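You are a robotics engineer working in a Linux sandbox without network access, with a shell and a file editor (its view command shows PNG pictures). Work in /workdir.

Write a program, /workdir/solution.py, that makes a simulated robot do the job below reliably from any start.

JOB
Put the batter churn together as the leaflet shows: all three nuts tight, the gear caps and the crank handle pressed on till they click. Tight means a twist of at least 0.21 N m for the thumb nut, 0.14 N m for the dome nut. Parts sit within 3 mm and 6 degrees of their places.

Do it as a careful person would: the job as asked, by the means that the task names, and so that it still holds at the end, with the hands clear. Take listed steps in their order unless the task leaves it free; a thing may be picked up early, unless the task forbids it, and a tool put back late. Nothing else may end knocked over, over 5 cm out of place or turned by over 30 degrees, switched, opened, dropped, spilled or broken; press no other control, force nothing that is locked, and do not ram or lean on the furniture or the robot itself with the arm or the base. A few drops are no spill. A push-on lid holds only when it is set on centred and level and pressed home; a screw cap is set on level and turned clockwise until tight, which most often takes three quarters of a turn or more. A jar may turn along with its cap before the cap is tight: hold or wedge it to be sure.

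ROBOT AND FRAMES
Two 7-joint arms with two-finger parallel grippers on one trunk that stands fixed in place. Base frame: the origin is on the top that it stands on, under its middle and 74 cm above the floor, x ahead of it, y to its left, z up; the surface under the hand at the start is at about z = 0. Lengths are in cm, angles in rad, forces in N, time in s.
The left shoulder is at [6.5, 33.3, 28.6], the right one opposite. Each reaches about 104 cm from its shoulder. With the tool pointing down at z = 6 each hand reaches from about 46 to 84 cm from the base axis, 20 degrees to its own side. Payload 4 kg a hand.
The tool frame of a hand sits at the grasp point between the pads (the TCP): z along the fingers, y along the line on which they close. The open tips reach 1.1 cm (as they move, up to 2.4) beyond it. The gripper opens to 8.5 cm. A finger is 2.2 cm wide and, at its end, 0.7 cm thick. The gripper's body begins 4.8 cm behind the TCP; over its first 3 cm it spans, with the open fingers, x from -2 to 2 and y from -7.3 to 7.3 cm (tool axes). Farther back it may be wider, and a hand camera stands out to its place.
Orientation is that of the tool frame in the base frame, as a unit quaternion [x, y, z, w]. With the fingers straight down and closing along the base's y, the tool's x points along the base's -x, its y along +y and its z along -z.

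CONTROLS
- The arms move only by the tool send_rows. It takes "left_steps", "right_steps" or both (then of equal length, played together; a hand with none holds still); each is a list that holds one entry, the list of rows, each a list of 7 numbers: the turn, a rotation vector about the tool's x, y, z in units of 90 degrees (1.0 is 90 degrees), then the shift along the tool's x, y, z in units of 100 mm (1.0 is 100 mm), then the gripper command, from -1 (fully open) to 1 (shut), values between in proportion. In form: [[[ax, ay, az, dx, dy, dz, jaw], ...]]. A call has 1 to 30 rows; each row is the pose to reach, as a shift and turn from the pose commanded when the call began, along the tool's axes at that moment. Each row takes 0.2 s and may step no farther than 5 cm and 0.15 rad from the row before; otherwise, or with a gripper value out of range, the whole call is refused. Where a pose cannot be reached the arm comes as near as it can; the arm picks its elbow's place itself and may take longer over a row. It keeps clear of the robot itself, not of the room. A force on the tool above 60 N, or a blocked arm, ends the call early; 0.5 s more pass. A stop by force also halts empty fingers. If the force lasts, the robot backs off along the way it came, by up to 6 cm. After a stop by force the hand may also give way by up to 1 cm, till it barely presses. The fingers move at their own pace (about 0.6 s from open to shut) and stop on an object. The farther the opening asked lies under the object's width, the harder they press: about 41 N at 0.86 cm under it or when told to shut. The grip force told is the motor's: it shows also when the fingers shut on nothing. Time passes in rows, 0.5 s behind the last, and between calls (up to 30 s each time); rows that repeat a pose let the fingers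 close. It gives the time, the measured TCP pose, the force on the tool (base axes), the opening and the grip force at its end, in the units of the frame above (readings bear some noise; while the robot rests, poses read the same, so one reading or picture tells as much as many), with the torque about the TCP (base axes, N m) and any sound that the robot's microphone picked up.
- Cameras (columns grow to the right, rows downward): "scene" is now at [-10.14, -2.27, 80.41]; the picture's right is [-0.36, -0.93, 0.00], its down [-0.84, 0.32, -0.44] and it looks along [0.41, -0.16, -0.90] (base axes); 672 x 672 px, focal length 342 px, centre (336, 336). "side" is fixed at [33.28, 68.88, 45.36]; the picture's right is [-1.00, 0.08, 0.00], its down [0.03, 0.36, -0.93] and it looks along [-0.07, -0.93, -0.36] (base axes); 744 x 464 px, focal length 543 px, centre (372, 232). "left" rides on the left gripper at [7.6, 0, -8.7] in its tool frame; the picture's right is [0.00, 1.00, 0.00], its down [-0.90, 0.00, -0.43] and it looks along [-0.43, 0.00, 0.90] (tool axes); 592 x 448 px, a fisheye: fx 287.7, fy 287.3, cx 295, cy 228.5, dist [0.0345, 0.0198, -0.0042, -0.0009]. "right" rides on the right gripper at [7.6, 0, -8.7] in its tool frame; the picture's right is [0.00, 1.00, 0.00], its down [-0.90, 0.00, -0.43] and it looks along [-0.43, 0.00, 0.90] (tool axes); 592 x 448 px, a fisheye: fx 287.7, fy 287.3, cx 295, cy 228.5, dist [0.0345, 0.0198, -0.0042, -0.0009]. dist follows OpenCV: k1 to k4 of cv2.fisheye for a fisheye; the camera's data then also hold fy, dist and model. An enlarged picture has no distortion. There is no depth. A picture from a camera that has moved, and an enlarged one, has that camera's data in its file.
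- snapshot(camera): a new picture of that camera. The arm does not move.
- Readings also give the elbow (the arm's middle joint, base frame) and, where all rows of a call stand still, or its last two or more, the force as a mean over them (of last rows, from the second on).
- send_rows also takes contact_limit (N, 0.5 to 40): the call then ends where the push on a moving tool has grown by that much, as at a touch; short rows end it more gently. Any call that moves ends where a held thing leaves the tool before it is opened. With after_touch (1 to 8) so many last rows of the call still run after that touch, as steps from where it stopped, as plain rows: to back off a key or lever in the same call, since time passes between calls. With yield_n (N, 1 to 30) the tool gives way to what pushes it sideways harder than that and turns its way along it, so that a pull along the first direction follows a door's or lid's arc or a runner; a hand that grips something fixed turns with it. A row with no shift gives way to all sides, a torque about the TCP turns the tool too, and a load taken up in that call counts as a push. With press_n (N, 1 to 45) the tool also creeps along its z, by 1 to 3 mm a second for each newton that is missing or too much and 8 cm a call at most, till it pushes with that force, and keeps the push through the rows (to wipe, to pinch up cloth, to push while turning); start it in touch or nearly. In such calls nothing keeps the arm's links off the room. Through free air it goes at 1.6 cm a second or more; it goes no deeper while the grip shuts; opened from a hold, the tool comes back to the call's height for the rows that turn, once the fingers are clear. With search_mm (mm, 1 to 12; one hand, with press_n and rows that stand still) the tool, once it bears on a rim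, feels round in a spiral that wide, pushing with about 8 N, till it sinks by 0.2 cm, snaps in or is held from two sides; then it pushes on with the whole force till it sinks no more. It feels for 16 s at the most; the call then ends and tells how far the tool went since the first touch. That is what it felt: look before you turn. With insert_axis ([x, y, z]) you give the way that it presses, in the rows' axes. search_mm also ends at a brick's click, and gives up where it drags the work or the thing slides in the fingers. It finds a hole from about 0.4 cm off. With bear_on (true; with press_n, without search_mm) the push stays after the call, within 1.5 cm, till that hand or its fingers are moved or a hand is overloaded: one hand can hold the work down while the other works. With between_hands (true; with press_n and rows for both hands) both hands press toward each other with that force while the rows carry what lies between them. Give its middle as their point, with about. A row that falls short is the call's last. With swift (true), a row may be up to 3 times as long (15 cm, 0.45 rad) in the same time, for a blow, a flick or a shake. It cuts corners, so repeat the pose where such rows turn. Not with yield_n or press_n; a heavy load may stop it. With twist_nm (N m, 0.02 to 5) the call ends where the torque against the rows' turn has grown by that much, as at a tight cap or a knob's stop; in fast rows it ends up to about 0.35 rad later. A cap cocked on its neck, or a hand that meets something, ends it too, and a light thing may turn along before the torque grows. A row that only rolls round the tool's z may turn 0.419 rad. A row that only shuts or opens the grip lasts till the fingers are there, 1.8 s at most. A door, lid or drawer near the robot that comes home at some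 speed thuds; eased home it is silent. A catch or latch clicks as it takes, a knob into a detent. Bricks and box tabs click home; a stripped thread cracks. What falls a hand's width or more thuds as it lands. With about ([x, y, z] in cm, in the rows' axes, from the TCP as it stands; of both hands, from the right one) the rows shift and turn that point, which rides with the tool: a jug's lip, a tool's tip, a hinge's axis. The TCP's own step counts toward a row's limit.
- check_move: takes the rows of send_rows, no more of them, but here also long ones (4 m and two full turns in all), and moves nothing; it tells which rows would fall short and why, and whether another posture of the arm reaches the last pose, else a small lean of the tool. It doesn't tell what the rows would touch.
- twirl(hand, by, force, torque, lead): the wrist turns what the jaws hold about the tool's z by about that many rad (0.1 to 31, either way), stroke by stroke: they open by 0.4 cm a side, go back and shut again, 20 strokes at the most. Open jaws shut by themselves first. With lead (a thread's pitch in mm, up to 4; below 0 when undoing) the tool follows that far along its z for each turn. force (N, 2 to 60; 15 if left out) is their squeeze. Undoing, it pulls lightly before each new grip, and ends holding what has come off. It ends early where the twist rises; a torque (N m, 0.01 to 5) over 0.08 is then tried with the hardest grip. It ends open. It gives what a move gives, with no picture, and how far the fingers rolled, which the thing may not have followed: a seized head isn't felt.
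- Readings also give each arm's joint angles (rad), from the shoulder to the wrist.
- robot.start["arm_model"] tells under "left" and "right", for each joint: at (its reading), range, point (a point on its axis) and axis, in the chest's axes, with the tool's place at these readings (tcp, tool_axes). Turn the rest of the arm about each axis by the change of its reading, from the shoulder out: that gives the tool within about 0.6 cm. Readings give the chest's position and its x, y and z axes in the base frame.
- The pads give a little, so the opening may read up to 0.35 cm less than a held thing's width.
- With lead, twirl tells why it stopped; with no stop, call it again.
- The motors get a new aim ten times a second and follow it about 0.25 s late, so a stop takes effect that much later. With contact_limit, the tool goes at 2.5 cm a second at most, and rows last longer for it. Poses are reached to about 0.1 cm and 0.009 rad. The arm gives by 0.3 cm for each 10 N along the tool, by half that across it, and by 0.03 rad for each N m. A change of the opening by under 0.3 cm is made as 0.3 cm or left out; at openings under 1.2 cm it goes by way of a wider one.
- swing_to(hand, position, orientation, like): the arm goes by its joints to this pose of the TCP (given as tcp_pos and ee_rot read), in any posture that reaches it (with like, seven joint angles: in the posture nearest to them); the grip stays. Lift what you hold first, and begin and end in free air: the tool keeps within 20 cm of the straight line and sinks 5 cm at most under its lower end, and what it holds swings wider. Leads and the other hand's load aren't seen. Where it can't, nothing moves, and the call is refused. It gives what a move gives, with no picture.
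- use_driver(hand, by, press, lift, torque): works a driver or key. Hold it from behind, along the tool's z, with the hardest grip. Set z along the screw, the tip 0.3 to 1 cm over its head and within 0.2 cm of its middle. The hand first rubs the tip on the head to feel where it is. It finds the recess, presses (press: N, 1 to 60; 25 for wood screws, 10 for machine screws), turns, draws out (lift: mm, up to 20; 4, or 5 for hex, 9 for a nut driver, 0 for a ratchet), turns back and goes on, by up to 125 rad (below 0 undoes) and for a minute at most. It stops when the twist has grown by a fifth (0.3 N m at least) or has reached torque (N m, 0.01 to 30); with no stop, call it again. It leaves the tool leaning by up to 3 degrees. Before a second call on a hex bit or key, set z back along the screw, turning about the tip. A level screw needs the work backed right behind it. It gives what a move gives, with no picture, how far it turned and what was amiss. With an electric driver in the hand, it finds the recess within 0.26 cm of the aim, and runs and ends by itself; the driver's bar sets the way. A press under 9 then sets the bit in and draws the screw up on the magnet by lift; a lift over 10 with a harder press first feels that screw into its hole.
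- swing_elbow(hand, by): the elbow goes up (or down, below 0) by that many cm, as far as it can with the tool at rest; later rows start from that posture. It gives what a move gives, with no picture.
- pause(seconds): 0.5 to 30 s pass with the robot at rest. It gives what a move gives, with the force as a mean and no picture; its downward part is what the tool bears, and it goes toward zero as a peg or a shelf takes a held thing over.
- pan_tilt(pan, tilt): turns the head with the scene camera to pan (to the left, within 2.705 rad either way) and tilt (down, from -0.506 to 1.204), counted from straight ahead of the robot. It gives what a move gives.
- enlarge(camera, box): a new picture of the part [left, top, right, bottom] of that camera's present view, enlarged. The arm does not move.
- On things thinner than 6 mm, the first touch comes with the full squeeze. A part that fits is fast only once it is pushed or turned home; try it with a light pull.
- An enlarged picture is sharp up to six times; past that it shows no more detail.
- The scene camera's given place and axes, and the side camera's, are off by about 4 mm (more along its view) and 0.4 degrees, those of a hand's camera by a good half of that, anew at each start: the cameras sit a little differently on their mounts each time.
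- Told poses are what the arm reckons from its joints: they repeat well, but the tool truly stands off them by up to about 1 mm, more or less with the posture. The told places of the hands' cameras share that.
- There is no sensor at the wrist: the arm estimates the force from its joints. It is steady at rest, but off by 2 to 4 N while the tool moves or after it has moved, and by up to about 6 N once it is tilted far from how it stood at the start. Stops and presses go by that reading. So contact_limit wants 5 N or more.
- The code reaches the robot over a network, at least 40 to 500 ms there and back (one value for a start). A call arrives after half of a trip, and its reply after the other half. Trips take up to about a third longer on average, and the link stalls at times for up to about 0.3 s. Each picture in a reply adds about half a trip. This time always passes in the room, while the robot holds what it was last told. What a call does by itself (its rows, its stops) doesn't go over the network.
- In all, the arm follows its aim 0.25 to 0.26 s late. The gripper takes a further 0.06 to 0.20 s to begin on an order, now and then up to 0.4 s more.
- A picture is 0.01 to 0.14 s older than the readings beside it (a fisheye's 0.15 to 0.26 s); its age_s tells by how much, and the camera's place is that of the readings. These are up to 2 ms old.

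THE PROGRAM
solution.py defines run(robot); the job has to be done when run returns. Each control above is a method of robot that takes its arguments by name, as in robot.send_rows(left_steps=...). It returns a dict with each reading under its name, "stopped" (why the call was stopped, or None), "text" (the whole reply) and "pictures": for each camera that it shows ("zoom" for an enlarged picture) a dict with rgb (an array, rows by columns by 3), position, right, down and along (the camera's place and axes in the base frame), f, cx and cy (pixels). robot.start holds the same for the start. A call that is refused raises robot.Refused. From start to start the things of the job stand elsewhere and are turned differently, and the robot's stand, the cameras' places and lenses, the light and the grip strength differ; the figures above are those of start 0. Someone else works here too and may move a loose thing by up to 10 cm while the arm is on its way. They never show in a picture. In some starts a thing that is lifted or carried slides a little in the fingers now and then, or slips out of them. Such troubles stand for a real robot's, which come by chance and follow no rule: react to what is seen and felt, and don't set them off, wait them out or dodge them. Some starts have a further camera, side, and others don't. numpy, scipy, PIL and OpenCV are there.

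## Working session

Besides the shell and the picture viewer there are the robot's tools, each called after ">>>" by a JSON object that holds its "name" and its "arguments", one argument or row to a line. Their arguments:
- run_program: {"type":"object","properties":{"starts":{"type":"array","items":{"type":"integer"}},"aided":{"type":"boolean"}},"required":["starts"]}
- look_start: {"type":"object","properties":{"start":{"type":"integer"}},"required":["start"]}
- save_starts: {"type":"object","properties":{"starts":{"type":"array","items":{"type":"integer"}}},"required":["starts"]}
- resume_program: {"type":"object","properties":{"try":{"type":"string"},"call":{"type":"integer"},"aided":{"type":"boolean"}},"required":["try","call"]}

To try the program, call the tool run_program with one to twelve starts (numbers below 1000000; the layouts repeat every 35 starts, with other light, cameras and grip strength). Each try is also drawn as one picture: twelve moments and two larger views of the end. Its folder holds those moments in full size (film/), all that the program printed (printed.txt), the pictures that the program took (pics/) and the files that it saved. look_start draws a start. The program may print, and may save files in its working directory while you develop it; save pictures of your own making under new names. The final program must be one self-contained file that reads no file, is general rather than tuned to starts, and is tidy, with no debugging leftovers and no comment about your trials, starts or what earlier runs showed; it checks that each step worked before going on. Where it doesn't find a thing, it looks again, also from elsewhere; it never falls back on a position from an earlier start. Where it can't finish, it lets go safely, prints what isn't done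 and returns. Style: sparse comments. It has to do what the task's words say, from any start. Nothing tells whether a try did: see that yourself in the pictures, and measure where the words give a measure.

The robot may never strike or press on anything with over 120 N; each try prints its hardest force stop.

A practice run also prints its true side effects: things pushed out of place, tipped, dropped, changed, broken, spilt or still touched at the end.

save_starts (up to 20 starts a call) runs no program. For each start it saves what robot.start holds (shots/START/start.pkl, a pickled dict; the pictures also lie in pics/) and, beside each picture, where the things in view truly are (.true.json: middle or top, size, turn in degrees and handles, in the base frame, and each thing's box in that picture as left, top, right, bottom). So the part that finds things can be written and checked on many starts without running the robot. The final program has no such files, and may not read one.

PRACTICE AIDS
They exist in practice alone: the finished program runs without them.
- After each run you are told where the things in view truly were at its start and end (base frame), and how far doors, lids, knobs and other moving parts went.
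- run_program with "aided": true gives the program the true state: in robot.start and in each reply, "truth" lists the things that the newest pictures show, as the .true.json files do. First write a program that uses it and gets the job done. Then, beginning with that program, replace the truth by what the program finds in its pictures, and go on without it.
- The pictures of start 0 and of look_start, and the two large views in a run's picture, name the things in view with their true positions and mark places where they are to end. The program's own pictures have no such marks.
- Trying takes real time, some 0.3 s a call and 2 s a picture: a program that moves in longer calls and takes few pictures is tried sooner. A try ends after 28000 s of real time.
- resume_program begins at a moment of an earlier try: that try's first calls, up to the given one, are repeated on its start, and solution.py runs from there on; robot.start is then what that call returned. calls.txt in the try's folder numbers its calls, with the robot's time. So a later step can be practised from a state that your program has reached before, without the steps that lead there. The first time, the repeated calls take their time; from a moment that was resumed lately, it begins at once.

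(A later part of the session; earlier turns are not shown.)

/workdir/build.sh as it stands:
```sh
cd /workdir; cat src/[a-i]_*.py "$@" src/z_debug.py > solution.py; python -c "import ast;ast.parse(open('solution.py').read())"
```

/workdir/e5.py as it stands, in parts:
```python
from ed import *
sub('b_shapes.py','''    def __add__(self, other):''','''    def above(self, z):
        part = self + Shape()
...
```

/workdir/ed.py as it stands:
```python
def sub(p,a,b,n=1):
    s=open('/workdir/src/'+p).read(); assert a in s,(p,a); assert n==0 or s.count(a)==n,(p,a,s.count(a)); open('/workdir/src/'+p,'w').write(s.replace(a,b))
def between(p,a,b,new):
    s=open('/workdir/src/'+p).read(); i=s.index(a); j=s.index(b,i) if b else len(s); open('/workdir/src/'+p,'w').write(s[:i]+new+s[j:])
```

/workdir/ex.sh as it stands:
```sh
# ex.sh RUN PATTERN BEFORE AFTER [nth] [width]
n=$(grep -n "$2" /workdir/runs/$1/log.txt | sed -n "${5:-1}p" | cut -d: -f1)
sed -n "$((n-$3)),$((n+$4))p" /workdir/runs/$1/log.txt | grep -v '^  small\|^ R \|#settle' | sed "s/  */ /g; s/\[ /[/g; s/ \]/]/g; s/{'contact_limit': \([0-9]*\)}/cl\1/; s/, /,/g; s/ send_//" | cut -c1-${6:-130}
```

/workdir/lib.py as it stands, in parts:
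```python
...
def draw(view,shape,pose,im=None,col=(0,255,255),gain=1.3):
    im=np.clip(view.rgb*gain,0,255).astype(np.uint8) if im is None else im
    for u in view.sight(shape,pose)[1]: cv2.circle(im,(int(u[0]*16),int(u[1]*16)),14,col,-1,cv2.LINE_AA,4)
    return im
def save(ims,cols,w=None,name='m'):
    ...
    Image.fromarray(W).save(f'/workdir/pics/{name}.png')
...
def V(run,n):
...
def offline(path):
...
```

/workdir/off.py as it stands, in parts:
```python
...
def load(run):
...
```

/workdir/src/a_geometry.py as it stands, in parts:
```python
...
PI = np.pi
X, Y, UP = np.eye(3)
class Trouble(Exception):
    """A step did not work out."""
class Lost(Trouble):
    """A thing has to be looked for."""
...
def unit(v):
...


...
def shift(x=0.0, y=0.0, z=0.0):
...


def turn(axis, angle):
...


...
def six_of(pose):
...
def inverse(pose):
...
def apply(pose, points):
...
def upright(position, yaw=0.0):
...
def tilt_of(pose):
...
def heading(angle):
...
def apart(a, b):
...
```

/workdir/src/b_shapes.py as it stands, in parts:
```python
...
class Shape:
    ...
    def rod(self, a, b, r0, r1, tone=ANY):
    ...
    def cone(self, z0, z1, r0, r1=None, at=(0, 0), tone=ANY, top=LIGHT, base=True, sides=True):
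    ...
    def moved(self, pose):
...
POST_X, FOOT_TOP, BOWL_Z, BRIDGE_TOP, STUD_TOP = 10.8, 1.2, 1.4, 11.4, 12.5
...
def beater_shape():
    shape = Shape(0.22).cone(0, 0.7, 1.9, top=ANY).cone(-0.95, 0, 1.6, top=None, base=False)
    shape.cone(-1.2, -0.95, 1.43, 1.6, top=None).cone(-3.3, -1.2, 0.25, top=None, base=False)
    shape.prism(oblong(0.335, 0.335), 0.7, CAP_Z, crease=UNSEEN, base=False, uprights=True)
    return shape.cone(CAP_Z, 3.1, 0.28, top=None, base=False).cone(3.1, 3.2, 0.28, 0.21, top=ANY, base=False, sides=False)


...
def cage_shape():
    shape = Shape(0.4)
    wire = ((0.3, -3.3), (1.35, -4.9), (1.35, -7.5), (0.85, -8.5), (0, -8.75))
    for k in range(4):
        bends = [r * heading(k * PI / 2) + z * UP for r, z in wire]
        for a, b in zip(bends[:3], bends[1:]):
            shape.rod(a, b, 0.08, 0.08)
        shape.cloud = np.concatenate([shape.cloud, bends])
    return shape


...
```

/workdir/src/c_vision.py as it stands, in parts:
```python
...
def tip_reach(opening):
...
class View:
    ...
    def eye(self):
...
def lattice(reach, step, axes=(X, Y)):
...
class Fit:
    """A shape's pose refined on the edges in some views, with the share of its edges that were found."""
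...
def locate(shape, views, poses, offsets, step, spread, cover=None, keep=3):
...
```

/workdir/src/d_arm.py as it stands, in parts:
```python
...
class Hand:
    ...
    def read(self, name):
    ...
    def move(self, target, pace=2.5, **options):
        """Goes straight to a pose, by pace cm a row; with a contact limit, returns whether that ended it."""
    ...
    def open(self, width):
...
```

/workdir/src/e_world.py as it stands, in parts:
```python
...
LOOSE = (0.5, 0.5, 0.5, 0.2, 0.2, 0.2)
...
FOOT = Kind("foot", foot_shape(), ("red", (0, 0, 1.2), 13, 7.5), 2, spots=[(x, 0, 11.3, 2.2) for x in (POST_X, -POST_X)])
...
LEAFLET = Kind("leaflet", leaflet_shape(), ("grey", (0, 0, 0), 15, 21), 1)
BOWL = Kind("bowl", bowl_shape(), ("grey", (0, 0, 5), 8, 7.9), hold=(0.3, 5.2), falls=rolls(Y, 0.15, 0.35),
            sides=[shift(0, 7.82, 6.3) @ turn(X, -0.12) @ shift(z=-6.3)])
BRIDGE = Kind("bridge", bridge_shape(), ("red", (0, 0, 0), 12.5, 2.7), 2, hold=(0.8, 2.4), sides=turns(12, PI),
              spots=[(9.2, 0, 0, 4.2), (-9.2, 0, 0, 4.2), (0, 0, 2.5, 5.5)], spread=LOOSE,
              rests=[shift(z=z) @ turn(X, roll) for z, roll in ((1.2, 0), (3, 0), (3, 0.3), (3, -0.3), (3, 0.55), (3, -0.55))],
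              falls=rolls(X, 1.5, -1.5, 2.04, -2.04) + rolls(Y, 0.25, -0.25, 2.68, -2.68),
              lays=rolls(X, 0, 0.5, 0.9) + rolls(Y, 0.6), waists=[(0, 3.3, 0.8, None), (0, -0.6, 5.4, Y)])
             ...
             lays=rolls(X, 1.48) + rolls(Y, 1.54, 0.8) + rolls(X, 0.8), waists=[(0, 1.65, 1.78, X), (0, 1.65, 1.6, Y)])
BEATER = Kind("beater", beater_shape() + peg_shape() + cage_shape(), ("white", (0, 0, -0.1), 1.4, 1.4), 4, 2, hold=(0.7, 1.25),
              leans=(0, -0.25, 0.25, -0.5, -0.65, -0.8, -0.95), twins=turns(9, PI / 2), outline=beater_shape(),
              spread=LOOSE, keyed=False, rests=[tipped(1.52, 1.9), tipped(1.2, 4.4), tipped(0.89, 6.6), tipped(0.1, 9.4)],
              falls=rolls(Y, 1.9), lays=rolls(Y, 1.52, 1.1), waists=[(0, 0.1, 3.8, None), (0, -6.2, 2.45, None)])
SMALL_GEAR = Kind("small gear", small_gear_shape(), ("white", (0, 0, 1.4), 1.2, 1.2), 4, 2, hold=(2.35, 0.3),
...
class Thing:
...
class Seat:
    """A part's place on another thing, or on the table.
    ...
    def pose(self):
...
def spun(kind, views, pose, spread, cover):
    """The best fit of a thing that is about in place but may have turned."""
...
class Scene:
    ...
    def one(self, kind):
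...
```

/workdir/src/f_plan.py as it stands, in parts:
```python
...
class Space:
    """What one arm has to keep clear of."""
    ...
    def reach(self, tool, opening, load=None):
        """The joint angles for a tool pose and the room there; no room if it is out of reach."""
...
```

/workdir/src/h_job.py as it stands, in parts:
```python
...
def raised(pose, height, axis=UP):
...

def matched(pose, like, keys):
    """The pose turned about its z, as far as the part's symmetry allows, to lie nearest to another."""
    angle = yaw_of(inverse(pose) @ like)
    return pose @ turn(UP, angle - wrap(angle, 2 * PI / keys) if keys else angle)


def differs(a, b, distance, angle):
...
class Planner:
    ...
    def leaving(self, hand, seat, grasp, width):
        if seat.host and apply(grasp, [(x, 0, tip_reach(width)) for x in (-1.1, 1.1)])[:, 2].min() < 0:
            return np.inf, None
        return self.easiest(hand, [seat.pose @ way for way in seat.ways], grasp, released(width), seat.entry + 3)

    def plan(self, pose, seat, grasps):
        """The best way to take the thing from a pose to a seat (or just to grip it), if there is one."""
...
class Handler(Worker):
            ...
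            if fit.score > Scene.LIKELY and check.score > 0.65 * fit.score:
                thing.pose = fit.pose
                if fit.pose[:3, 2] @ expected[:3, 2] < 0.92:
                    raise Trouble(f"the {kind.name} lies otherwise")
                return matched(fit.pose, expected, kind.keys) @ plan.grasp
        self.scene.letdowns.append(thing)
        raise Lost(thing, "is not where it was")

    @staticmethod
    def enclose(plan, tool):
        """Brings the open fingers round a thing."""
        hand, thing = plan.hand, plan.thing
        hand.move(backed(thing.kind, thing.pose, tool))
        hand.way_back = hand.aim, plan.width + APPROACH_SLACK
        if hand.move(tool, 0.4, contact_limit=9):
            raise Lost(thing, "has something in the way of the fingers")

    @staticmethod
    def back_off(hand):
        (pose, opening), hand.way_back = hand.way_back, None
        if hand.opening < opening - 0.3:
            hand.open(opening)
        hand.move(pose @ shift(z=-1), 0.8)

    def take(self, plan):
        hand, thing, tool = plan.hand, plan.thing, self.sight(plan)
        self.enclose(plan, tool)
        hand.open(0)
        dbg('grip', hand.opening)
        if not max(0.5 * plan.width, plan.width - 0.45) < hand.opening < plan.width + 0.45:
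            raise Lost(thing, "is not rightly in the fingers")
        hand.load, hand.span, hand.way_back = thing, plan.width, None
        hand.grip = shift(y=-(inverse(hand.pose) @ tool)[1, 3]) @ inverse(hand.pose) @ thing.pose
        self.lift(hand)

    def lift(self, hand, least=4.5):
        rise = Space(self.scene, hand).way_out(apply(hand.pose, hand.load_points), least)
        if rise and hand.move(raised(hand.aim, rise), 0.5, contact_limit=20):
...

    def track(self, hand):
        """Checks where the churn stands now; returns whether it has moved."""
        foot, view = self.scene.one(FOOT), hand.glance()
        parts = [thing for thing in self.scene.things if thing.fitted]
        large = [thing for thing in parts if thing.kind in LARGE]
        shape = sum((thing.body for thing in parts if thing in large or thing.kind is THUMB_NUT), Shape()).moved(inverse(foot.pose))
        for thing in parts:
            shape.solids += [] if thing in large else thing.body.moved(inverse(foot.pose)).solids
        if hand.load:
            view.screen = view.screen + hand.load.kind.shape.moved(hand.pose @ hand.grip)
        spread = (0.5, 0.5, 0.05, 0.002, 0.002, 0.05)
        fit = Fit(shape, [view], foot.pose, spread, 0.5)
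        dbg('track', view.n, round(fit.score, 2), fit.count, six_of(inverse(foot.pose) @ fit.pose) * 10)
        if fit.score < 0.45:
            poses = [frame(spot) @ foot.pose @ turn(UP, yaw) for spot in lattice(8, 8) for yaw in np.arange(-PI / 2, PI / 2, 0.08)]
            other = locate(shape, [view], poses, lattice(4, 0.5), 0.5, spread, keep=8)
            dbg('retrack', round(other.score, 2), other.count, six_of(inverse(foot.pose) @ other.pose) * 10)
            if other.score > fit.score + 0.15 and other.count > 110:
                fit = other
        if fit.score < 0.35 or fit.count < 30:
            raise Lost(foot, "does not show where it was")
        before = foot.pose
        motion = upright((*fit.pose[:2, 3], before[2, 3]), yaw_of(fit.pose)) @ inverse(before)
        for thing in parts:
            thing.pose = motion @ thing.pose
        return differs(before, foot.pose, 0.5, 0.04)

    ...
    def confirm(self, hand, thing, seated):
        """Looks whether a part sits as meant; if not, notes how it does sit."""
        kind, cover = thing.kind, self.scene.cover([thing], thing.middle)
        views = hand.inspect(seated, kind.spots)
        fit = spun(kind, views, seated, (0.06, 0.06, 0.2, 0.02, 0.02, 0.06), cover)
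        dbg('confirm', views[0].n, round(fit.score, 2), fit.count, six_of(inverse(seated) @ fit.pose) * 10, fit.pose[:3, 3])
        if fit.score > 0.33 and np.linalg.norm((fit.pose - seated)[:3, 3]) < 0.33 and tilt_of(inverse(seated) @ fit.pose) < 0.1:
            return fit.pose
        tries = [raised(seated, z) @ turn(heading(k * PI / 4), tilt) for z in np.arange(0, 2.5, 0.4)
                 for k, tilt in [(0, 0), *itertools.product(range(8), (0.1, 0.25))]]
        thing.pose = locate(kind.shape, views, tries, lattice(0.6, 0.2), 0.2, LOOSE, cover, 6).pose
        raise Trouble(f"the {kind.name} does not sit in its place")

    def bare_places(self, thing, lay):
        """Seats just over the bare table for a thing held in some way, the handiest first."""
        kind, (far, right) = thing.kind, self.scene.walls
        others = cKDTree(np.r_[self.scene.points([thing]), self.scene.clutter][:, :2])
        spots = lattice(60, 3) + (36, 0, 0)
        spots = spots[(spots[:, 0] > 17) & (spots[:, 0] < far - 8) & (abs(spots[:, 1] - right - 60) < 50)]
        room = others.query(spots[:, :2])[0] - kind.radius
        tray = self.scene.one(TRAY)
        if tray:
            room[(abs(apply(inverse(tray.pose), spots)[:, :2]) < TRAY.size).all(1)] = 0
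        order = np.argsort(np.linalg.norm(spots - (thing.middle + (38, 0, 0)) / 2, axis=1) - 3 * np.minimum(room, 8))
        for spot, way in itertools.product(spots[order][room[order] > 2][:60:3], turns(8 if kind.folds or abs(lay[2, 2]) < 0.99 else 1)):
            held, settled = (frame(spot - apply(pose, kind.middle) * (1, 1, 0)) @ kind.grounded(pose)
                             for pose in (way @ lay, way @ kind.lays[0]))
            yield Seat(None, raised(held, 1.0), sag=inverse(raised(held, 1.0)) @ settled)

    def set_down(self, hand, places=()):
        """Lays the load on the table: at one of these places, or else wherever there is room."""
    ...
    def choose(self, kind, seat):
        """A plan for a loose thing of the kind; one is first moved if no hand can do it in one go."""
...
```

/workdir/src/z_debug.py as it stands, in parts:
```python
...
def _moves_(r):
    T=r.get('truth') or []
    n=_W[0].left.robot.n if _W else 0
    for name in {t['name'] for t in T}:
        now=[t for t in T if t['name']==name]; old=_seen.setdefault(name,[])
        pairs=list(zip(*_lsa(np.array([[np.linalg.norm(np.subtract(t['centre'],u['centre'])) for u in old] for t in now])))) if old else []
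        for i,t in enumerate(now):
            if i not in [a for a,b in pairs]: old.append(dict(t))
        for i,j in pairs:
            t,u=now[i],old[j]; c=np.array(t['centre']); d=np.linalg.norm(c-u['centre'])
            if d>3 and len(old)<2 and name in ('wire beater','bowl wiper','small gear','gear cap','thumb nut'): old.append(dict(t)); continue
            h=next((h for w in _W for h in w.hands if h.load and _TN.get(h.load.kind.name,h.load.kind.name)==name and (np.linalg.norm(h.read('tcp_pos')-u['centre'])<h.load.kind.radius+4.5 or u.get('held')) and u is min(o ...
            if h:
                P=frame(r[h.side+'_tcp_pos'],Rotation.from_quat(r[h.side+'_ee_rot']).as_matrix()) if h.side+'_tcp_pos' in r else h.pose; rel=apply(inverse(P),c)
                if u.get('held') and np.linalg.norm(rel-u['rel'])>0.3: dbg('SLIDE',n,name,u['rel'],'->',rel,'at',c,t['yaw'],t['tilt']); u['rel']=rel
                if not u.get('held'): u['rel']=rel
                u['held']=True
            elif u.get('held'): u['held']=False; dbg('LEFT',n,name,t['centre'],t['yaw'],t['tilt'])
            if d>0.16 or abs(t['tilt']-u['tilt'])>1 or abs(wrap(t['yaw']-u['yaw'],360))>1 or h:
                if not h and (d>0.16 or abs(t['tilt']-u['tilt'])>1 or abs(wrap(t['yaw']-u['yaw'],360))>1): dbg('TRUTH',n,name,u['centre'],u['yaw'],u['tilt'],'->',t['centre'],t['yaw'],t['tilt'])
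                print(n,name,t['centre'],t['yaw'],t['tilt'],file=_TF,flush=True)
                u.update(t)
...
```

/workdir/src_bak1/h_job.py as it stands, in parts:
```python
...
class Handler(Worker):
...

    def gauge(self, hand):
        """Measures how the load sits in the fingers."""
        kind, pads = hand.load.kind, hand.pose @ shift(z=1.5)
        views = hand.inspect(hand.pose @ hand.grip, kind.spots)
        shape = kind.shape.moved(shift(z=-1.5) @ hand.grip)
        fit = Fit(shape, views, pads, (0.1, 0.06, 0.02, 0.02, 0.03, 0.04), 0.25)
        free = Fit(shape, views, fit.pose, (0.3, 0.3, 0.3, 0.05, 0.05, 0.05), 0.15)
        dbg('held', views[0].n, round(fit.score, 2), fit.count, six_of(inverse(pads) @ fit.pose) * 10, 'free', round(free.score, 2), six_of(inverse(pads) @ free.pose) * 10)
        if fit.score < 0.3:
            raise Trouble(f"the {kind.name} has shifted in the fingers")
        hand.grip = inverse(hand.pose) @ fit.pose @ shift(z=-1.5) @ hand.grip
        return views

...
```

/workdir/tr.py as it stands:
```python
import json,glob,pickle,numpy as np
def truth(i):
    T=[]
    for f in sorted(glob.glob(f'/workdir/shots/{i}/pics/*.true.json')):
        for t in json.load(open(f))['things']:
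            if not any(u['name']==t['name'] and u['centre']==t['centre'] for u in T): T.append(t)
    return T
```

View /workdir/pics/m.png

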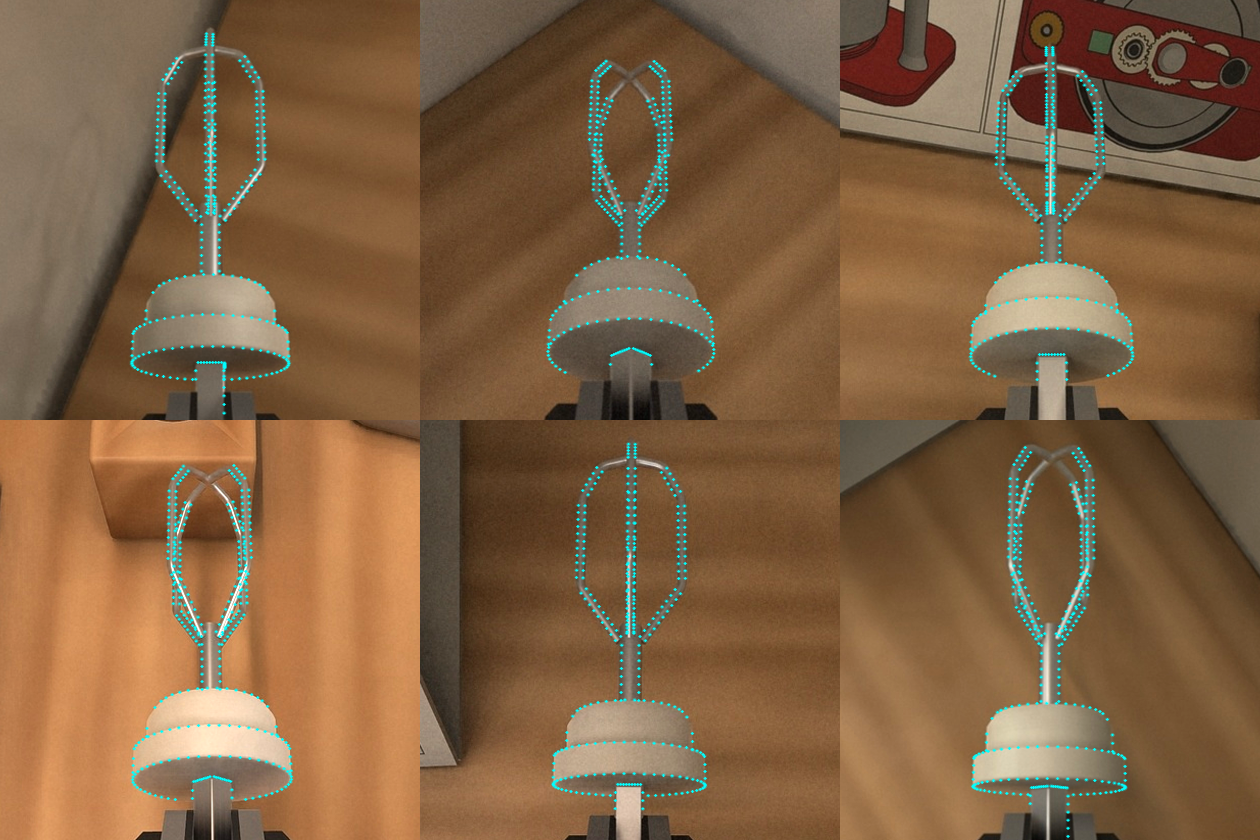

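```bash
cd /workdir && sh ex.sh 023_start13 '===== bowl' 0 36 1 150; for r in runs/023_start*; do awk '/^===== bowl/{b=1} /^===== bridge/{b=0} b&&/^confirm|^lowered|^searched/{printf "%s | ", $0} END{print ""}' $r/log.txt | sed 's/  */ /g; s/0\.\([0-9]\)/.\1/g' | cut -c1-170; done
```

```text
===== bowl left 0.4 lean 0.12 [42.19 44.38 3.97]
 #102 t193 l 1r j0.53 [32.29,2.0,24.98] F [2.0,0.7,-0.3] w 2.03 0.0 
 #103 t196 l swing [42.43,22.38,23.84] F [1.5,-0.5,-0.5] w 2.03 0.2 
 #104 t199 l swing [39.76,43.22,22.77] F [1.3,0.0,0.0] w 2.03 0.0 
far bowl 66 0.68 144 [0.15 0.42 -0.08 0. -0. -0.03]
 #107 t202 l 6r j0.53 [36.39,50.58,10.66] F [1.4,-0.9,-0.5] w 2.03 0.1 
near 67 0.74 255 0.85 [42.33 44.78 0.05] tilt 0.004
 #110 t204 l 1r j0.53 [36.4,50.58,10.57] F [1.3,0.6,-0.1] w 2.03 0.1 
 #111 t206 l 8r j0.53 cl9 [36.66,50.3,7.64] F [1.5,0.7,-0.3] w 2.03 0.0 
TRUTH 112 steel mixing bowl [42.4,44.8,3.8] -77.0 0 -> [42.6,44.9,3.8] -75.0 0
 #112 t207 l 1r j1.00 [36.65,50.29,7.62] F [1.2,-0.5,0.5] w 0.32 22.9 
grip 0.32
 #113 t210 l 9r j1.00 cl20 [36.65,50.31,12.14] F [-0.2,-1.0,-2.5] w 0.32 23.0 
held 68 [0.17,0.17,0.34] 2 [2.86 0.02 10.03 0.07 -1.2 0.08]
 #116 t214 l swing [34.95,40.51,20.11] F [0.9,-0.3,-0.3] w 0.32 22.4 
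 #117 t218 l swing [33.57,8.63,23.42] F [2.0,-0.4,-1.4] w 0.32 22.4 
track 69 0.75 127 [-0.57 -0.01 0.02 -0. 0. 0.04]
 #122 t222 l 9r j1.00 [37.21,15.67,12.94] F [1.5,1.3,-1.6] w 0.32 23.0 
seat 70 0.75 130 [0.57 -0.41 0.37 -0.01 -0. -0.06]
 #126 t224 l 2r j1.00 [37.13,15.71,11.46] F [-0.1,-0.2,-1.3] w 0.32 22.5 
held 74 [0.33,0.37,0.56] 2 [0.1 0.38 9.7 0.07 1. 0.07]
 #129 t230 l swing [37.27,8.82,24.45] F [1.0,1.7,-3.0] w 0.32 22.9 
track 75 0.73 130 [-0.55 -0.04 0. 0. 0. 0.01]
 #134 t234 l 10r j1.00 [37.36,19.28,15.39] F [1.3,1.2,-1.1] w 0.32 22.9 
seat 76 0.68 154 [0.95 0.68 0.97 -0. 0. 0.02]
 #138 t237 l 5r j1.00 [37.19,15.78,12.49] F [2.7,0.1,-2.4] w 0.32 22.7 
held 80 [0.57,0.6,0.59] 0 [0.01 0.11 0. 0. 0. -0.04]
 #141 t241 l 5r j1.00 [37.25,15.79,12.3] F [1.6,-1.2,-2.3] w 0.32 22.5 
 #142 t245 l 19r j1.00 cl7 [37.31,15.81,11.16] F [0.3,-1.0,-1.9] w 0.32 22.4 STOP row 18 (left hand): touch 
lowered 0.2 [0.51 0.38]
LEFT 143 steel mixing bowl [36.9,7.6,5.5] -126.0 3
TRUTH 143 steel mixing bowl [36.8,7.6,5.7] -126.0 2 -> [36.9,7.6,5.5] -126.0 3
 #143 t246 l 1r j0.71 [37.22,15.75,11.13] F [2.4,-0.2,-1.4] w 1.27 0.0 
 #144 t248 l 4r j0.71 [37.31,16.12,13.64] F [1.0,0.3,-1.2] w 1.27 0.1 
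confirm 81 0.56 116 [0.29 0.17 -0. 0.05 0.16 0.] [36.77 7.44 1.5]
CHECKPOINT bowl1 call 146 real 535
lowered .23 [-.73 1.47] | confirm 71 .81 120 [-.27 .5 .7 .07 .02 -0. ] [ 31.15 -17.56 1.46] | 
lowered .08 [.01 .44] | confirm 56 .84 117 [-.35 .23 .48 .04 .06 -0. ] [25.31 15.53 1.48] | 
lowered .21 [.12 .1 ] | confirm 79 .85 121 [ .06 .3 .88 -.05 -.07 0. ] [37.13 9.72 1.49] | 
lowered .2 [.51 .38] | confirm 81 .56 116 [ .29 .17 -0. .05 .16 0. ] [36.77 7.44 1.5 ] | 
lowered .12 [-.04 .47] | confirm 57 .81 117 [0. 0. .99 .03 0. 0. ] [29.91 16.36 1.51] | 
lowered .06 [ .59 -.19] | confirm 89 .88 117 [ .1 .38 .45 .05 -.02 -0. ] [35.16 -4.89 1.48] | 
lowered .05 [.67 0. ] | confirm 76 .83 123 [ .68 -.02 .81 -.04 .02 0. ] [ 42.71 -11.44 1.51] | 
lowered .07 [.38 .47] | confirm 58 .86 123 [-.04 .36 .65 -.04 .01 -0. ] [31.8 9.54 1.45] | 
lowered -.02 [-.11 .78] | confirm 84 .81 119 [ .2 .59 .35 -.02 -.05 0. ] [ 33.39 -2.4 1.5 ] | 
lowered .03 [.01 .47] | confirm 77 .78 123 [-.17 .04 1.09 -.05 .02 0. ] [ 23.63 -17.77 1.5 ] | 
lowered .02 [.26 .41] | confirm 59 .81 118 [-.32 .3 .35 -.04 -.06 -0. ] [26.55 6.77 1.43] | 
lowered -.03 [ .53 -.13] | confirm 75 .78 119 [ .52 -.03 .95 .05 .01 0. ] [ 3.07 -18.77 1.52] | 
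```

```bash
cd /workdir && cp -r src src_bak4 && cat ed.py && cat > e6.py <<'E'
from ed import *
sub('b_shapes','''.cone(-0.95, 0, 1.6, top=None, base=False)
    shape.cone(-1.2, -0.95, 1.43, 1.6, top=None).cone(-3.3, -1.2, 0.25, top=None, base=False)''','''.cone(-0.85, 0, 1.6, top=None, base=False)
    shape.cone(-1.12, -0.85, 1.4, 1.6, top=None).cone(-3.3, -1.12, 0.23, top=None, base=False)''')
sub('b_shapes','((0.3, -3.3), (1.35, -4.9), (1.35, -7.5), (0.85, -8.5), (0, -8.75))','((0.22, -3.12), (1.42, -4.8), (1.42, -7.5), (0.84, -8.58), (0, -8.8))')
sub('b_shapes','shape.rod(a, b, 0.08, 0.08)','shape.rod(a, b, 0.09, 0.09)')
sub('e_world','(0, -6.2, 2.45, None)','(0, -6.2, 2.7, None)')
between('h_job','''    @staticmethod
    def gauge''','    def track','''    @staticmethod
    def gauge(hand):
        """Measures how the load sits in the fingers; a change is believed only where it fits clearly better."""
        kind, pads = hand.load.kind, hand.pose @ shift(z=1.5)
        if kind is BEATER:
            on_corners = hand.opening > 0.85
            hand.grip = hand.grip @ turn(UP, np.arctan2(hand.grip[1, 1], hand.grip[1, 0]) + on_corners * PI / 4)
        views = hand.inspect(hand.pose @ hand.grip, kind.spots + (0, 0, 0, 0.4))
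        shape, level = kind.shape.moved(shift(z=-1.5) @ hand.grip), unit(np.cross(pads[:3, 1], UP))
        drops = np.arange(-0.5, kind.top - kind.hold[1], 0.1)
        slides = np.array([aside * level - drop * UP for aside in np.linspace(-0.3, 0.3, 7) for drop in drops])
        fits = [Fit(shape, views, pads, (0.01, 0.03, 0.005, 0.003, 0.002, 0.01), 0.1),
                Fit(shape, views, pads, (0.1, 0.06, 0.02, 0.02, 0.03, 0.04), 0.25),
                locate(shape, views, [pads @ turn(Y, pitch) for pitch in np.linspace(-0.4, 0.4, 21)], slides, 0.1,
                       (0.1, 0.06, 0.1, 0.02, 0.05, 0.04), keep=5)]
        fit = fits[np.argmax([fit.score - doubt for fit, doubt in zip(fits, (0, 0.04, 0.12))])]
        dbg('held', views[0].n, [round(f.score, 2) for f in fits], fits.index(fit), six_of(inverse(pads) @ fit.pose) * 10, 'grip', six_of(hand.grip).round(3).tolist())
        if fit.score < 0.3:
            raise Trouble(f"the {kind.name} has shifted in the fingers")
        hand.grip = inverse(hand.pose) @ fit.pose @ shift(z=-1.5) @ hand.grip

''')
E
python e6.py && cat > g7.py <<'E'
exec(open('lib.py').read())
def dbg(*a): print(*a[:5])
class H:
    def __init__(s,kind,views,grip,opening): s.load=Thing(kind,np.eye(4)); s.v=views; s.pose=views[0].tool; s.grip=grip; s.opening=opening
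    def inspect(s,*a): return s.v
def vs(run,side,ns):
    w=offline(run+'/ck_calib.pkl'); o=[]
    for n in ns:
        v=V(run,n); v.pose=v.tool@getattr(w,side).mount; v.n=n; o.append(v)
    return o
if __name__=='__main__':
    ims=[]
    v=vs('023_start13','left',[68]); h=H(BOWL,v,inverse(shift(z=-4.52)@v[0].tool)@upright((42.33,44.78,0.05)),0.3); Handler.gauge(h); ims.append(draw(v[0],BOWL.shape,h.pose@h.grip))
    for n in (74,80):
        v=vs('023_start13','left',[n]); h=H(BOWL,v,h.grip,0.3); Handler.gauge(h); ims.append(draw(v[0],BOWL.shape,h.pose@h.grip))
    v=vs('023_start18','right',[91,92,93]); h=H(BRIDGE,v,inverse(shift(z=-4.54)@v[0].tool)@upright((14.23,4.95,2.84),1.1687),0.8); Handler.gauge(h)
    v=vs('023_start13','left',[81]); seated=upright((36.75,7.45,1.4))
    tries = [raised(seated, z) @ turn(heading(k * PI / 4), tilt) for z in np.arange(0, 2.5, 0.4) for k, tilt in [(0, 0), *itertools.product(range(8), (0.1, 0.25))]]
    f=locate(BOWL.shape,v,tries,lattice(0.6,0.2),0.2,LOOSE,None,6); print(f.score,f.pose[:3,3],tilt_of(f.pose)); ims.append(draw(v[0],BOWL.shape,f.pose))
    f=Fit(BOWL.shape,v,seated,(0.3,0.3,0.3,0.1,0.1,0.1),0.6); print(f.score,f.pose[:3,3],tilt_of(f.pose))
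    save(ims,2,520)
E
python g7.py
```

```text
def sub(p,a,b,n=1):
    s=open('/workdir/src/'+p).read(); assert a in s,(p,a); assert n==0 or s.count(a)==n,(p,a,s.count(a)); open('/workdir/src/'+p,'w').write(s.replace(a,b))
def between(p,a,b,new):
    s=open('/workdir/src/'+p).read(); i=s.index(a); j=s.index(b,i) if b else len(s); open('/workdir/src/'+p,'w').write(s[:i]+new+s[j:])Traceback (most recent call last):
  File "/workdir/e6.py", line 2, in <module>
    sub('b_shapes','''.cone(-0.95, 0, 1.6, top=None, base=False)
    ~~~^^^^^^^^^^^^^^^^^^^^^^^^^^^^^^^^^^^^^^^^^^^^^^^^^^^^^^^^^
        shape.cone(-1.2, -0.95, 1.43, 1.6, top=None).cone(-3.3, -1.2, 0.25, top=None, base=False)''','''.cone(-0.85, 0, 1.6, top=None, base=False)
        ^^^^^^^^^^^^^^^^^^^^^^^^^^^^^^^^^^^^^^^^^^^^^^^^^^^^^^^^^^^^^^^^^^^^^^^^^^^^^^^^^^^^^^^^^^^^^^^^^^^^^^^^^^^^^^^^^^^^^^^^^^^^^^^^^^^^^^^^^^
        shape.cone(-1.12, -0.85, 1.4, 1.6, top=None).cone(-3.3, -1.12, 0.23, top=None, base=False)''')
        ^^^^^^^^^^^^^^^^^^^^^^^^^^^^^^^^^^^^^^^^^^^^^^^^^^^^^^^^^^^^^^^^^^^^^^^^^^^^^^^^^^^^^^^^^^^^^^
  File "/workdir/ed.py", line 2, in sub
    s=open('/workdir/src/'+p).read(); assert a in s,(p,a); assert n==0 or s.count(a)==n,(p,a,s.count(a)); open('/workdir/src/'+p,'w').write(s.replace(a,b))
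      ~~~~^^^^^^^^^^^^^^^^^^^
FileNotFoundError: [Errno 2] No such file or directory: '/workdir/src/b_shapes'
python3.13: can't open file '/workdir/g7.py': [Errno 2] No such file or directory
```

View /workdir/pics/m.png

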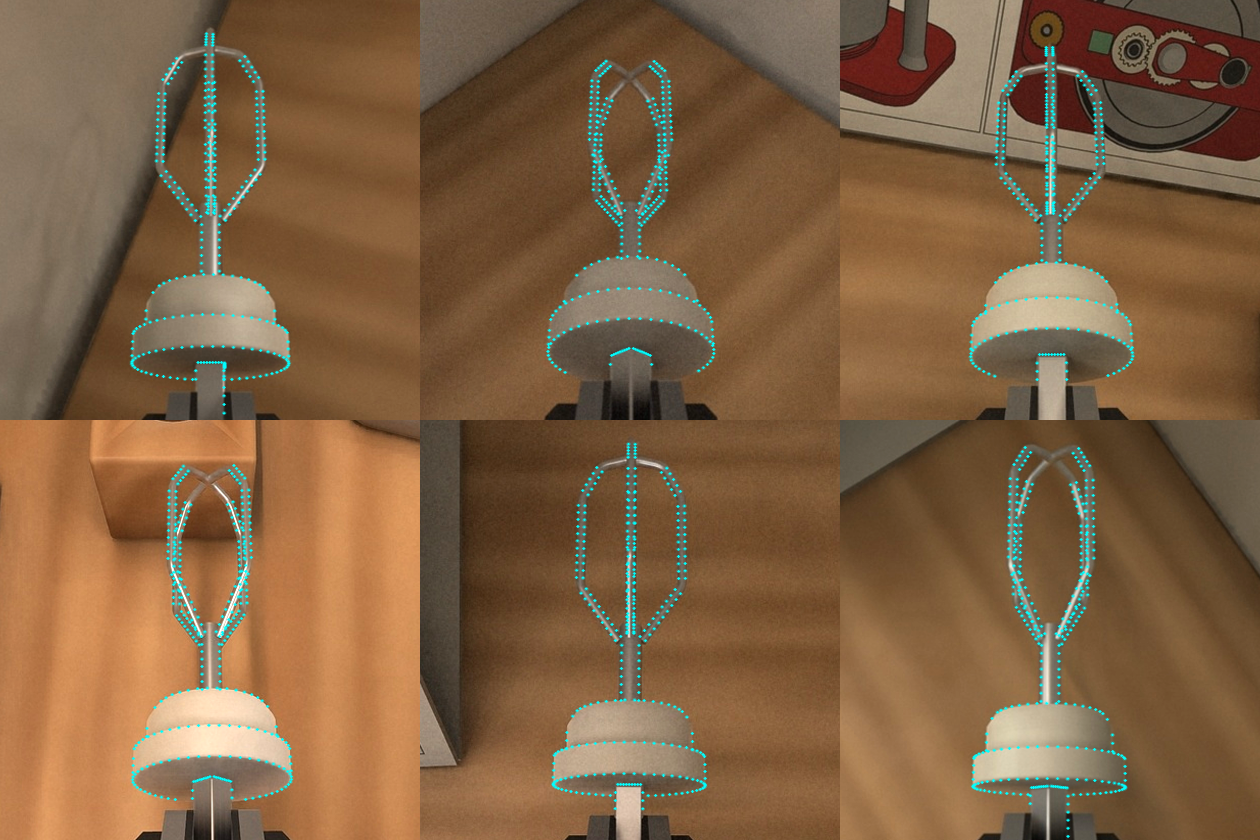

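```bash
cd /workdir && cat > ed.py <<'E'
def _p(p): return '/workdir/src/'+p+('' if p.endswith('.py') else '.py')
def sub(p,a,b,n=1):
    s=open(_p(p)).read(); assert a in s,(p,a[:60]); assert n==0 or s.count(a)==n,(p,a[:60],s.count(a)); open(_p(p),'w').write(s.replace(a,b))
def between(p,a,b,new):
    s=open(_p(p)).read(); i=s.index(a); j=s.index(b,i) if b else len(s); open(_p(p),'w').write(s[:i]+new+s[j:])
E
python e6.py; cat > g7.py <<'E'
exec(open('lib.py').read())
def dbg(*a): print(*a[:5])
class H:
    def __init__(s,kind,views,grip,opening): s.load=Thing(kind,np.eye(4)); s.v=views; s.pose=views[0].tool; s.grip=grip; s.opening=opening
    def inspect(s,*a): return s.v
def vs(run,side,ns):
    w=offline(run+'/ck_calib.pkl'); o=[]
    for n in ns:
        v=V(run,n); v.pose=v.tool@getattr(w,side).mount; v.n=n; o.append(v)
    return o
if __name__=='__main__':
    ims=[]
    v=vs('023_start13','left',[68]); h=H(BOWL,v,inverse(shift(z=-4.52)@v[0].tool)@upright((42.33,44.78,0.05)),0.3); Handler.gauge(h); ims.append(draw(v[0],BOWL.shape,h.pose@h.grip))
    for n in (74,80):
        v=vs('023_start13','left',[n]); h=H(BOWL,v,h.grip,0.3); Handler.gauge(h); ims.append(draw(v[0],BOWL.shape,h.pose@h.grip))
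    v=vs('023_start18','right',[91,92,93]); h=H(BRIDGE,v,inverse(shift(z=-4.54)@v[0].tool)@upright((14.23,4.95,2.84),1.1687),0.8); Handler.gauge(h)
    v=vs('023_start13','left',[81]); seated=upright((36.75,7.45,1.4))
    tries = [raised(seated, z) @ turn(heading(k * PI / 4), tilt) for z in np.arange(0, 2.5, 0.4) for k, tilt in [(0, 0), *itertools.product(range(8), (0.1, 0.25))]]
    f=locate(BOWL.shape,v,tries,lattice(0.6,0.2),0.2,LOOSE,None,6); print(f.score,f.pose[:3,3],tilt_of(f.pose)); ims.append(draw(v[0],BOWL.shape,f.pose))
    f=Fit(BOWL.shape,v,seated,(0.3,0.3,0.3,0.1,0.1,0.1),0.6); print(f.score,f.pose[:3,3],tilt_of(f.pose))
    save(ims,2,480)
E
python g7.py
```

```text
held 68 [np.float64(0.17), np.float64(0.15), np.float64(0.61)] 2 [ 1.09 -2.14 17.61  0.16  0.03 -0.12]
held 74 [np.float64(0.48), np.float64(0.62), np.float64(0.75)] 2 [ 0.16  0.33 -1.86  0.22  0.   -0.05]
held 80 [np.float64(0.75), np.float64(0.77), np.float64(0.82)] 0 [ 0.    0.01 -0.    0.01 -0.   -0.  ]
held 91 [np.float64(0.04), np.float64(0.05), np.float64(0.68)] 2 [-0.47  0.18 27.93 -0.09  0.4   0.07]
0.8647622468836421 [36.98  7.94  1.87] 0.04955099749295977
0.8558744944033035 [36.96  7.91  1.83] 0.04702361697330479
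```

```bash
cd /workdir && cat > e7.py <<'E'
from ed import *
sub('e_world','hold=(0.3, 5.2)','hold=(0.3, 4.4)')
sub('e_world','hold=(0.8, 2.4)','hold=(0.8, 1.1)')
sub('e_world','hold=(0.7, 1.25)','hold=(0.7, 1.15)')
sub('h_job','''def matched(''','''def pad_end(grasp, width):
    """How low on a part the pads reach."""
    return apply(grasp, [(x, 0, tip_reach(width)) for x in (-1.1, 1.1)])[:, 2].min()


def matched(''')
sub('h_job','apply(grasp, [(x, 0, tip_reach(width)) for x in (-1.1, 1.1)])[:, 2].min() < 0:','pad_end(grasp, width) < 0:')
sub('h_job','''    @staticmethod
    def gauge(hand):''','''    def gauge(self, hand):''')
sub('h_job','''        kind, pads = hand.load.kind, hand.pose @ shift(z=1.5)
''','''        thing, kind, pads = hand.load, hand.load.kind, hand.pose @ shift(z=1.5)
''')
sub('h_job','''        hand.grip = inverse(hand.pose) @ fit.pose @ shift(z=-1.5) @ hand.grip
''','''        hand.grip = inverse(hand.pose) @ fit.pose @ shift(z=-1.5) @ hand.grip
        if pad_end(inverse(hand.grip), hand.span) > 0.7 * kind.top + 0.3 * kind.hold[1]:
            self.set_down(hand)
            raise Lost(thing, "had slid to the ends of the fingers")
''')
between('h_job','''        fit = spun(kind, views, seated, (0.06''','    def bare_places','''        fit = spun(kind, views, seated, (0.06, 0.06, 0.2, 0.02, 0.02, 0.06), cover)
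        seated = matched(seated, fit.pose, 0)
        tries = [raised(seated, z) @ turn(heading(k * PI / 4), tilt) for z in np.arange(0, 2.5, 0.4)
                 for k, tilt in [(0, 0), *itertools.product(range(8), (0.06, 0.15, 0.25))]]
        askew = locate(kind.shape, views, tries, lattice(0.6, 0.2), 0.2, LOOSE, cover, 6)
        dbg('confirm', views[0].n, round(fit.score, 2), round(askew.score, 2), fit.count, six_of(inverse(seated) @ fit.pose) * 10, fit.pose[:3, 3])
        fit = askew if askew.score > fit.score + 0.15 or fit.score < 0.33 else fit
        if fit.score > 0.33 and not differs(seated, fit.pose, 0.33, min(0.1, 0.35 / kind.size[0])):
            return fit.pose
        thing.pose = fit.pose
        raise Trouble(f"the {kind.name} does not sit in its place")

''')
E
python e7.py; cat > g8.py <<'E'
exec(open('lib.py').read())
import sys,re
LOG=[]
def dbg(*a): LOG.append(a)
class H:
    def __init__(s,v): s.v=v
    def inspect(s,*a): return s.v
for run in sys.argv[1:]:
    L=open(f'runs/{run}/log.txt').read().split('\n'); out=[]
    for i,l in enumerate(L):
        if not l.startswith('confirm'): continue
        head=next(x for x in L[i::-1] if x.startswith('=====')); nxt=next((x for x in L[i:] if x.startswith(('CHECKPOINT','TROUBLE'))),'')
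        m=re.match(r'===== (.*) (left|right)',head); name,side=m.groups()
        if not nxt.startswith('CHECK') or 'nut' in name: continue
        w=offline(f'{run}/ck_{nxt.split()[1]}.pkl'); pos=np.array(l.rsplit('[',1)[1].strip(']').split(),float); n=int(l.split()[1])
        t=min((t for t in w.scene.things if t.fitted and t.kind.name==name),key=lambda t:apart(t.pose[:3,3],pos))
        vs=[V(run,n+k) for k in range(len(t.kind.spots))]; vs=[v for v in vs if np.allclose(v.tool,vs[0].tool,atol=0.02)]
        for v in vs: v.pose=v.tool@getattr(w,side).mount; v.n=n
        try: w.confirm(H(vs),t,t.pose); ok=''
        except Trouble: ok='!!'
        out.append(f"{name[:3]}{ok} {LOG[-1][2]*100:.0f}/{LOG[-1][3]*100:.0f}")
    print(run[-2:],' '.join(out),flush=True)
E
(python g8.py 023_start{4,9,10,11,12,13} & python g8.py 023_start{14,15,16,17,19}; wait)
```

```text
t4 bow 81/82 bri 72/72 wip 63/72 wip 75/74 bea 65/64 bea 70/71 sma 87/87 sma 89/89 lar 73/73 cra 52/56
14 bow 83/84 bri 77/74 wip 71/75 wip 69/73 bea 70/72 bea 63/62 sma 89/88 sma 85/85 lar 76/76 cra 65/67
t9 bow 81/81 bri 71/73 wip 67/76 wip 74/76 bea 60/65 bea 69/67 sma 86/87 sma 84/85 lar 84/84 cra 60/68
10 bow 82/85 bri 73/73
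15 bow 86/86 bri 71/71 wip 70/76 wip 75/77 bea 72/70 bea 66/63 sma 89/88 sma 90/90 lar 79/79 cra 65/68
11 bow 89/88 bri 64/64 wip 70/72 wip 75/76 bea 65/66 bea 63/62 sma 88/89 sma 90/90 lar 74/75 cra 66/63
16 bow 84/84 bri 69/68 wip 76/77 wip 70/73 bea 67/66 bea 62/41 sma 86/86 sma 88/89 lar 78/78 cra 71/68
12 bow 84/88 bri 70/70 wip 71/74 wip 76/77 bea 63/65 bea 63/62 sma 79/79 sma 85/85 lar 76/77 cra 59/33
17 bow 86/86 bri 65/66 wip 65/73 wip 74/75 bea 68/68 bea 66/65 sma 90/90 sma 91/91 lar 81/81 cra 63/60
13 bow!! 58/82 bri!! 66/65 wip 66/70 wip 73/75
19 bow 78/81 bri 72/72 wip 66/76 wip 67/74 bea 68/68 bea 70/69 sma 88/88 sma 89/89 lar 79/79 cra 66/70
```

```bash
cd /workdir && for s in 13 11 17; do awk '/^===== bridge/{b=1} /^===== thumb/{b=0} b&&/^confirm|^lowered|^searched|^LEFT|^TRUTH/' runs/023_start$s/log.txt | sed 's/  */ /g'; done; grep -h 'churn bridge' runs/023_start13/truth.txt | tail -2
```

```text
lowered 0.03 [0.18 0.43]
LEFT 186 churn bridge [36.9, 7.4, 13.9] -6.0 0
confirm 99 0.64 268 [-0.03 0.24 -0.31 -0.29 -0. -0.02] [36.81 7.39 11.39]
lowered 0.04 [-0.5 0.2]
LEFT 155 churn bridge [25.2, 15.5, 13.9] -94.0 0
confirm 74 0.66 300 [-0.11 0.77 -0.11 -0.16 0.01 0.04] [25.17 15.5 11.4 ]
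lowered 0.77 [0.3 0.56]
searched -0.06 [0.1 0.36]
LEFT 152 churn bridge [31.8, 9.6, 13.9] -84.0 0
confirm 76 0.69 308 [ 0.31 -0.17 -0.16 -0.07 0.02 0.02] [31.81 9.57 11.36]
184 churn bridge [36.9, 7.3, 13.9] -6.0 2
185 churn bridge [36.9, 7.4, 13.9] -6.0 1
```

```bash
cd /workdir && cat > e8.py <<'E'
from ed import *
sub('h_job','''        if fit.score > 0.33 and not differs(seated, fit.pose, 0.33, min(0.1, 0.35 / kind.size[0])):
''','''        rise = apply(fit.pose - seated, kind.shape.cloud)[:, 2].max()
        if fit.score > 0.33 and rise < 0.45 and not differs(seated, fit.pose, 0.33, 0.1):
''')
E
python e8.py; for f in runs/0[012]*/log.txt; do awk -v r=$(basename $(dirname $f)) '/^=====/{h=$2" "$3; n=0} /^   #[0-9]/{n++; p2=p1; p1=$0} /^grip/{n=0} /slipped out/{gsub(/ +/," ",p1); print r, h, "calls after grip", n, substr(p1,1,75); want=1} want&&/^LEFT/{print "      ",$0; want=0}' $f; done | cut -c1-150 | tail -30; grep -c '^grip' runs/023*/log.txt | awk -F: '{s+=$2} END{print s" grips in 023"}'
```

```text
023_start10 bowl right calls after grip 3  #115 t254 r swing [33.25, -3.99, 22.62] F [-1.8, -1.4, 0.1] w 0.0 33.8 STO
       LEFT 116 steel mixing bowl [41.4, 0.0, 3.8] 88.0 0
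023_start15 beater right calls after grip 1  #526 t1429 r send_ 9r j1.00 {'contact_limit': 20} [41.82, 24.33, 6.43] F [
       LEFT 527 wire beater [47.6, 28.1, 1.6] -47.0 84
023_start16 thumb nut calls after grip 1  #255 t635 r send_ 10r j1.00 {'contact_limit': 20} [24.68, -49.88, 7.6] F [
       LEFT 256 thumb nut [24.8, -49.8, 1.0] -90.0 0
023_start16 beater left calls after grip 3  #427 t1133 l swing [18.46, -8.15, 11.91] F [0.3, 0.7, 3.0] w 0.0 31.4 STOP
       LEFT 428 wire beater [10.2, -6.3, 1.6] -65.0 84
023_start18 bridge right calls after grip 4  #171 t339 r swing [29.99, -27.42, 24.75] F [1.3, 1.2, -0.2] w 0.0 18.4 STO
       LEFT 172 churn bridge [19.0, -33.6, 1.9] 134.0 117
179 grips in 023
```

```bash
cd /workdir && head -20 src/x_drop.py; grep -h 'File "' runs/*/log.txt runs/*/printed.txt | sort | uniq -c | sort -rn | head -3; for s in 44 46; do head -1 runs/024_start$s/log.txt | cut -c1-150; done; head -c 600 runs/023_start13/calls.txt
```

```text
def run(robot):
    import pickle
    a = Assembler(robot); a.draw_back(); a.persist(a.explore, FOOT)
    for hand in (a.right, a.left): a.persist(a.calibrate, hand)
    checkpoint(a, 'calib')
    rng = np.random.default_rng(int(abs(robot.start['left_tcp_pos'][0]) * 100)); cases = []
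    order = [t for k in (WIPER, CAP, HANDLE, DOME_NUT, SMALL_GEAR, THUMB_NUT, LARGE_GEAR, CRANK, BRIDGE, BOWL) for t in a.scene.all(k)]
    for thing in order:
        try:
            plan = Planner(a, thing).plan(thing.pose, None, thing.kind.usual)
            if not plan: continue
            hand = plan.hand
            try: a.take(plan)
            except Trouble as e:
                dbg('TROUBLE', e)
                if not hand.load: a.clear_hands(); continue
            planner = Planner(a, thing)
            for place in a.bare_places(thing):
                goal = planner.leaving(hand, place, inverse(hand.grip), hand.span)[1]
      7   File "solution.py", line 1929, in _moves
      7   File "solution.py", line 1906, in f
      4   File "solution.py", line 1989, in run
   #1 t3 l send_ 9r j-1.00  [31.95, -8.41, 28.05] F [0.1, 0.0, -1.9] w 8.52 0.0   
   #1 t1 l send_ 3r j-1.00  [32.0, 3.41, 40.37] F [0.8, 0.1, 0.8] w 8.51 0.0   
1 2.5 s send_rows
2 3.3 s send_rows
3 11.7 s swing_to
4 12.8 s pause
5 12.9 s snapshot
6 20.5 s enlarge
7 20.8 s enlarge
8 21.7 s enlarge
9 22.0 s enlarge
10 22.3 s enlarge
11 28.1 s enlarge
12 29.2 s enlarge
13 33.0 s enlarge
14 37.3 s swing_to
15 38.4 s pause
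16 38.5 s snapshot
17 42.2 s enlarge
18 44.1 s enlarge
19 46.5 s enlarge
20 49.5 s enlarge
21 50.9 s enlarge
22 51.9 s enlarge
23 61.6 s swing_to
24 62.7 s pause
25 62.9 s snapshot
26 67.5 s enlarge
27 67.7 s enlarge
28 69.1 s enlarge
29 70.0 s enlarge
30 70.8 s enlarge
31 71.5 s enlarge
32 72.2 s enlarge
33 72.8 s enlarge
34 81.2 s swi
```

```bash
cd /workdir && python - <<'E'
from ed import *
sub('z_debug',"if u.get('held') and np.linalg.norm(rel-u['rel'])>0.3: dbg","if u.get('held') and d>0.05 and np.linalg.norm(rel-u['rel'])>0.3: dbg")
E
cat > src/x_chaos.py <<'E'

_P={'wiper':0.35,'gear cap':0.35,'crank handle':0.55,'dome nut':0.55,'crank arm':0.45,'large gear':0.35,'small gear':0.2,'thumb nut':0.15,'beater':0.15,'bridge':0.25,'bowl':0.1}
_take=Handler.take; _C={}
def _chaos_take(s,plan):
    _take(s,plan)
    rng=_C.setdefault('rng',np.random.default_rng(int(abs(_START['left_tcp_pos'][0]*100+_START['right_tcp_pos'][1]*1000))))
    h,k=plan.hand,plan.thing.kind.name
    if k not in _C and rng.random()<_P[k]:
        _C[k]=1; up=rng.uniform(0,7); t=raised(h.aim,up)@turn(Y,rng.uniform(-.15,.15))
        if Space(s.scene,h).reach(t,h.opening,h.load_points)[1]>0.3: h.move(t)
        dbg('TRUTH CHAOS drop',k,round(up,1))
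        load,h.load=h.load,None; h.open(h.span+1.5); h.load=load; h.open(0)
Handler.take=_chaos_take
E
sh build.sh src/x_chaos.py && python - <<'E'
exec(open('/workdir/lib.py').read())
import time
w=offline('023_start4/ck_calib.pkl'); foot=w.scene.one(FOOT)
for k,seat in ((BOWL,Seat(foot,shift(z=BOWL_Z),1.0,FOOT.spots)),(BRIDGE,Seat(foot,shift(z=BRIDGE_TOP),2.3,FOOT.spots))):
    t=time.time(); p=w.choose(k,seat); print(k.name,p.cost,p.hand.side,time.time()-t)
E
```

```text
bowl 0.4114558562707141 left 0.26431798934936523
bridge 0.11091051014588538 right 0.4078388214111328
```

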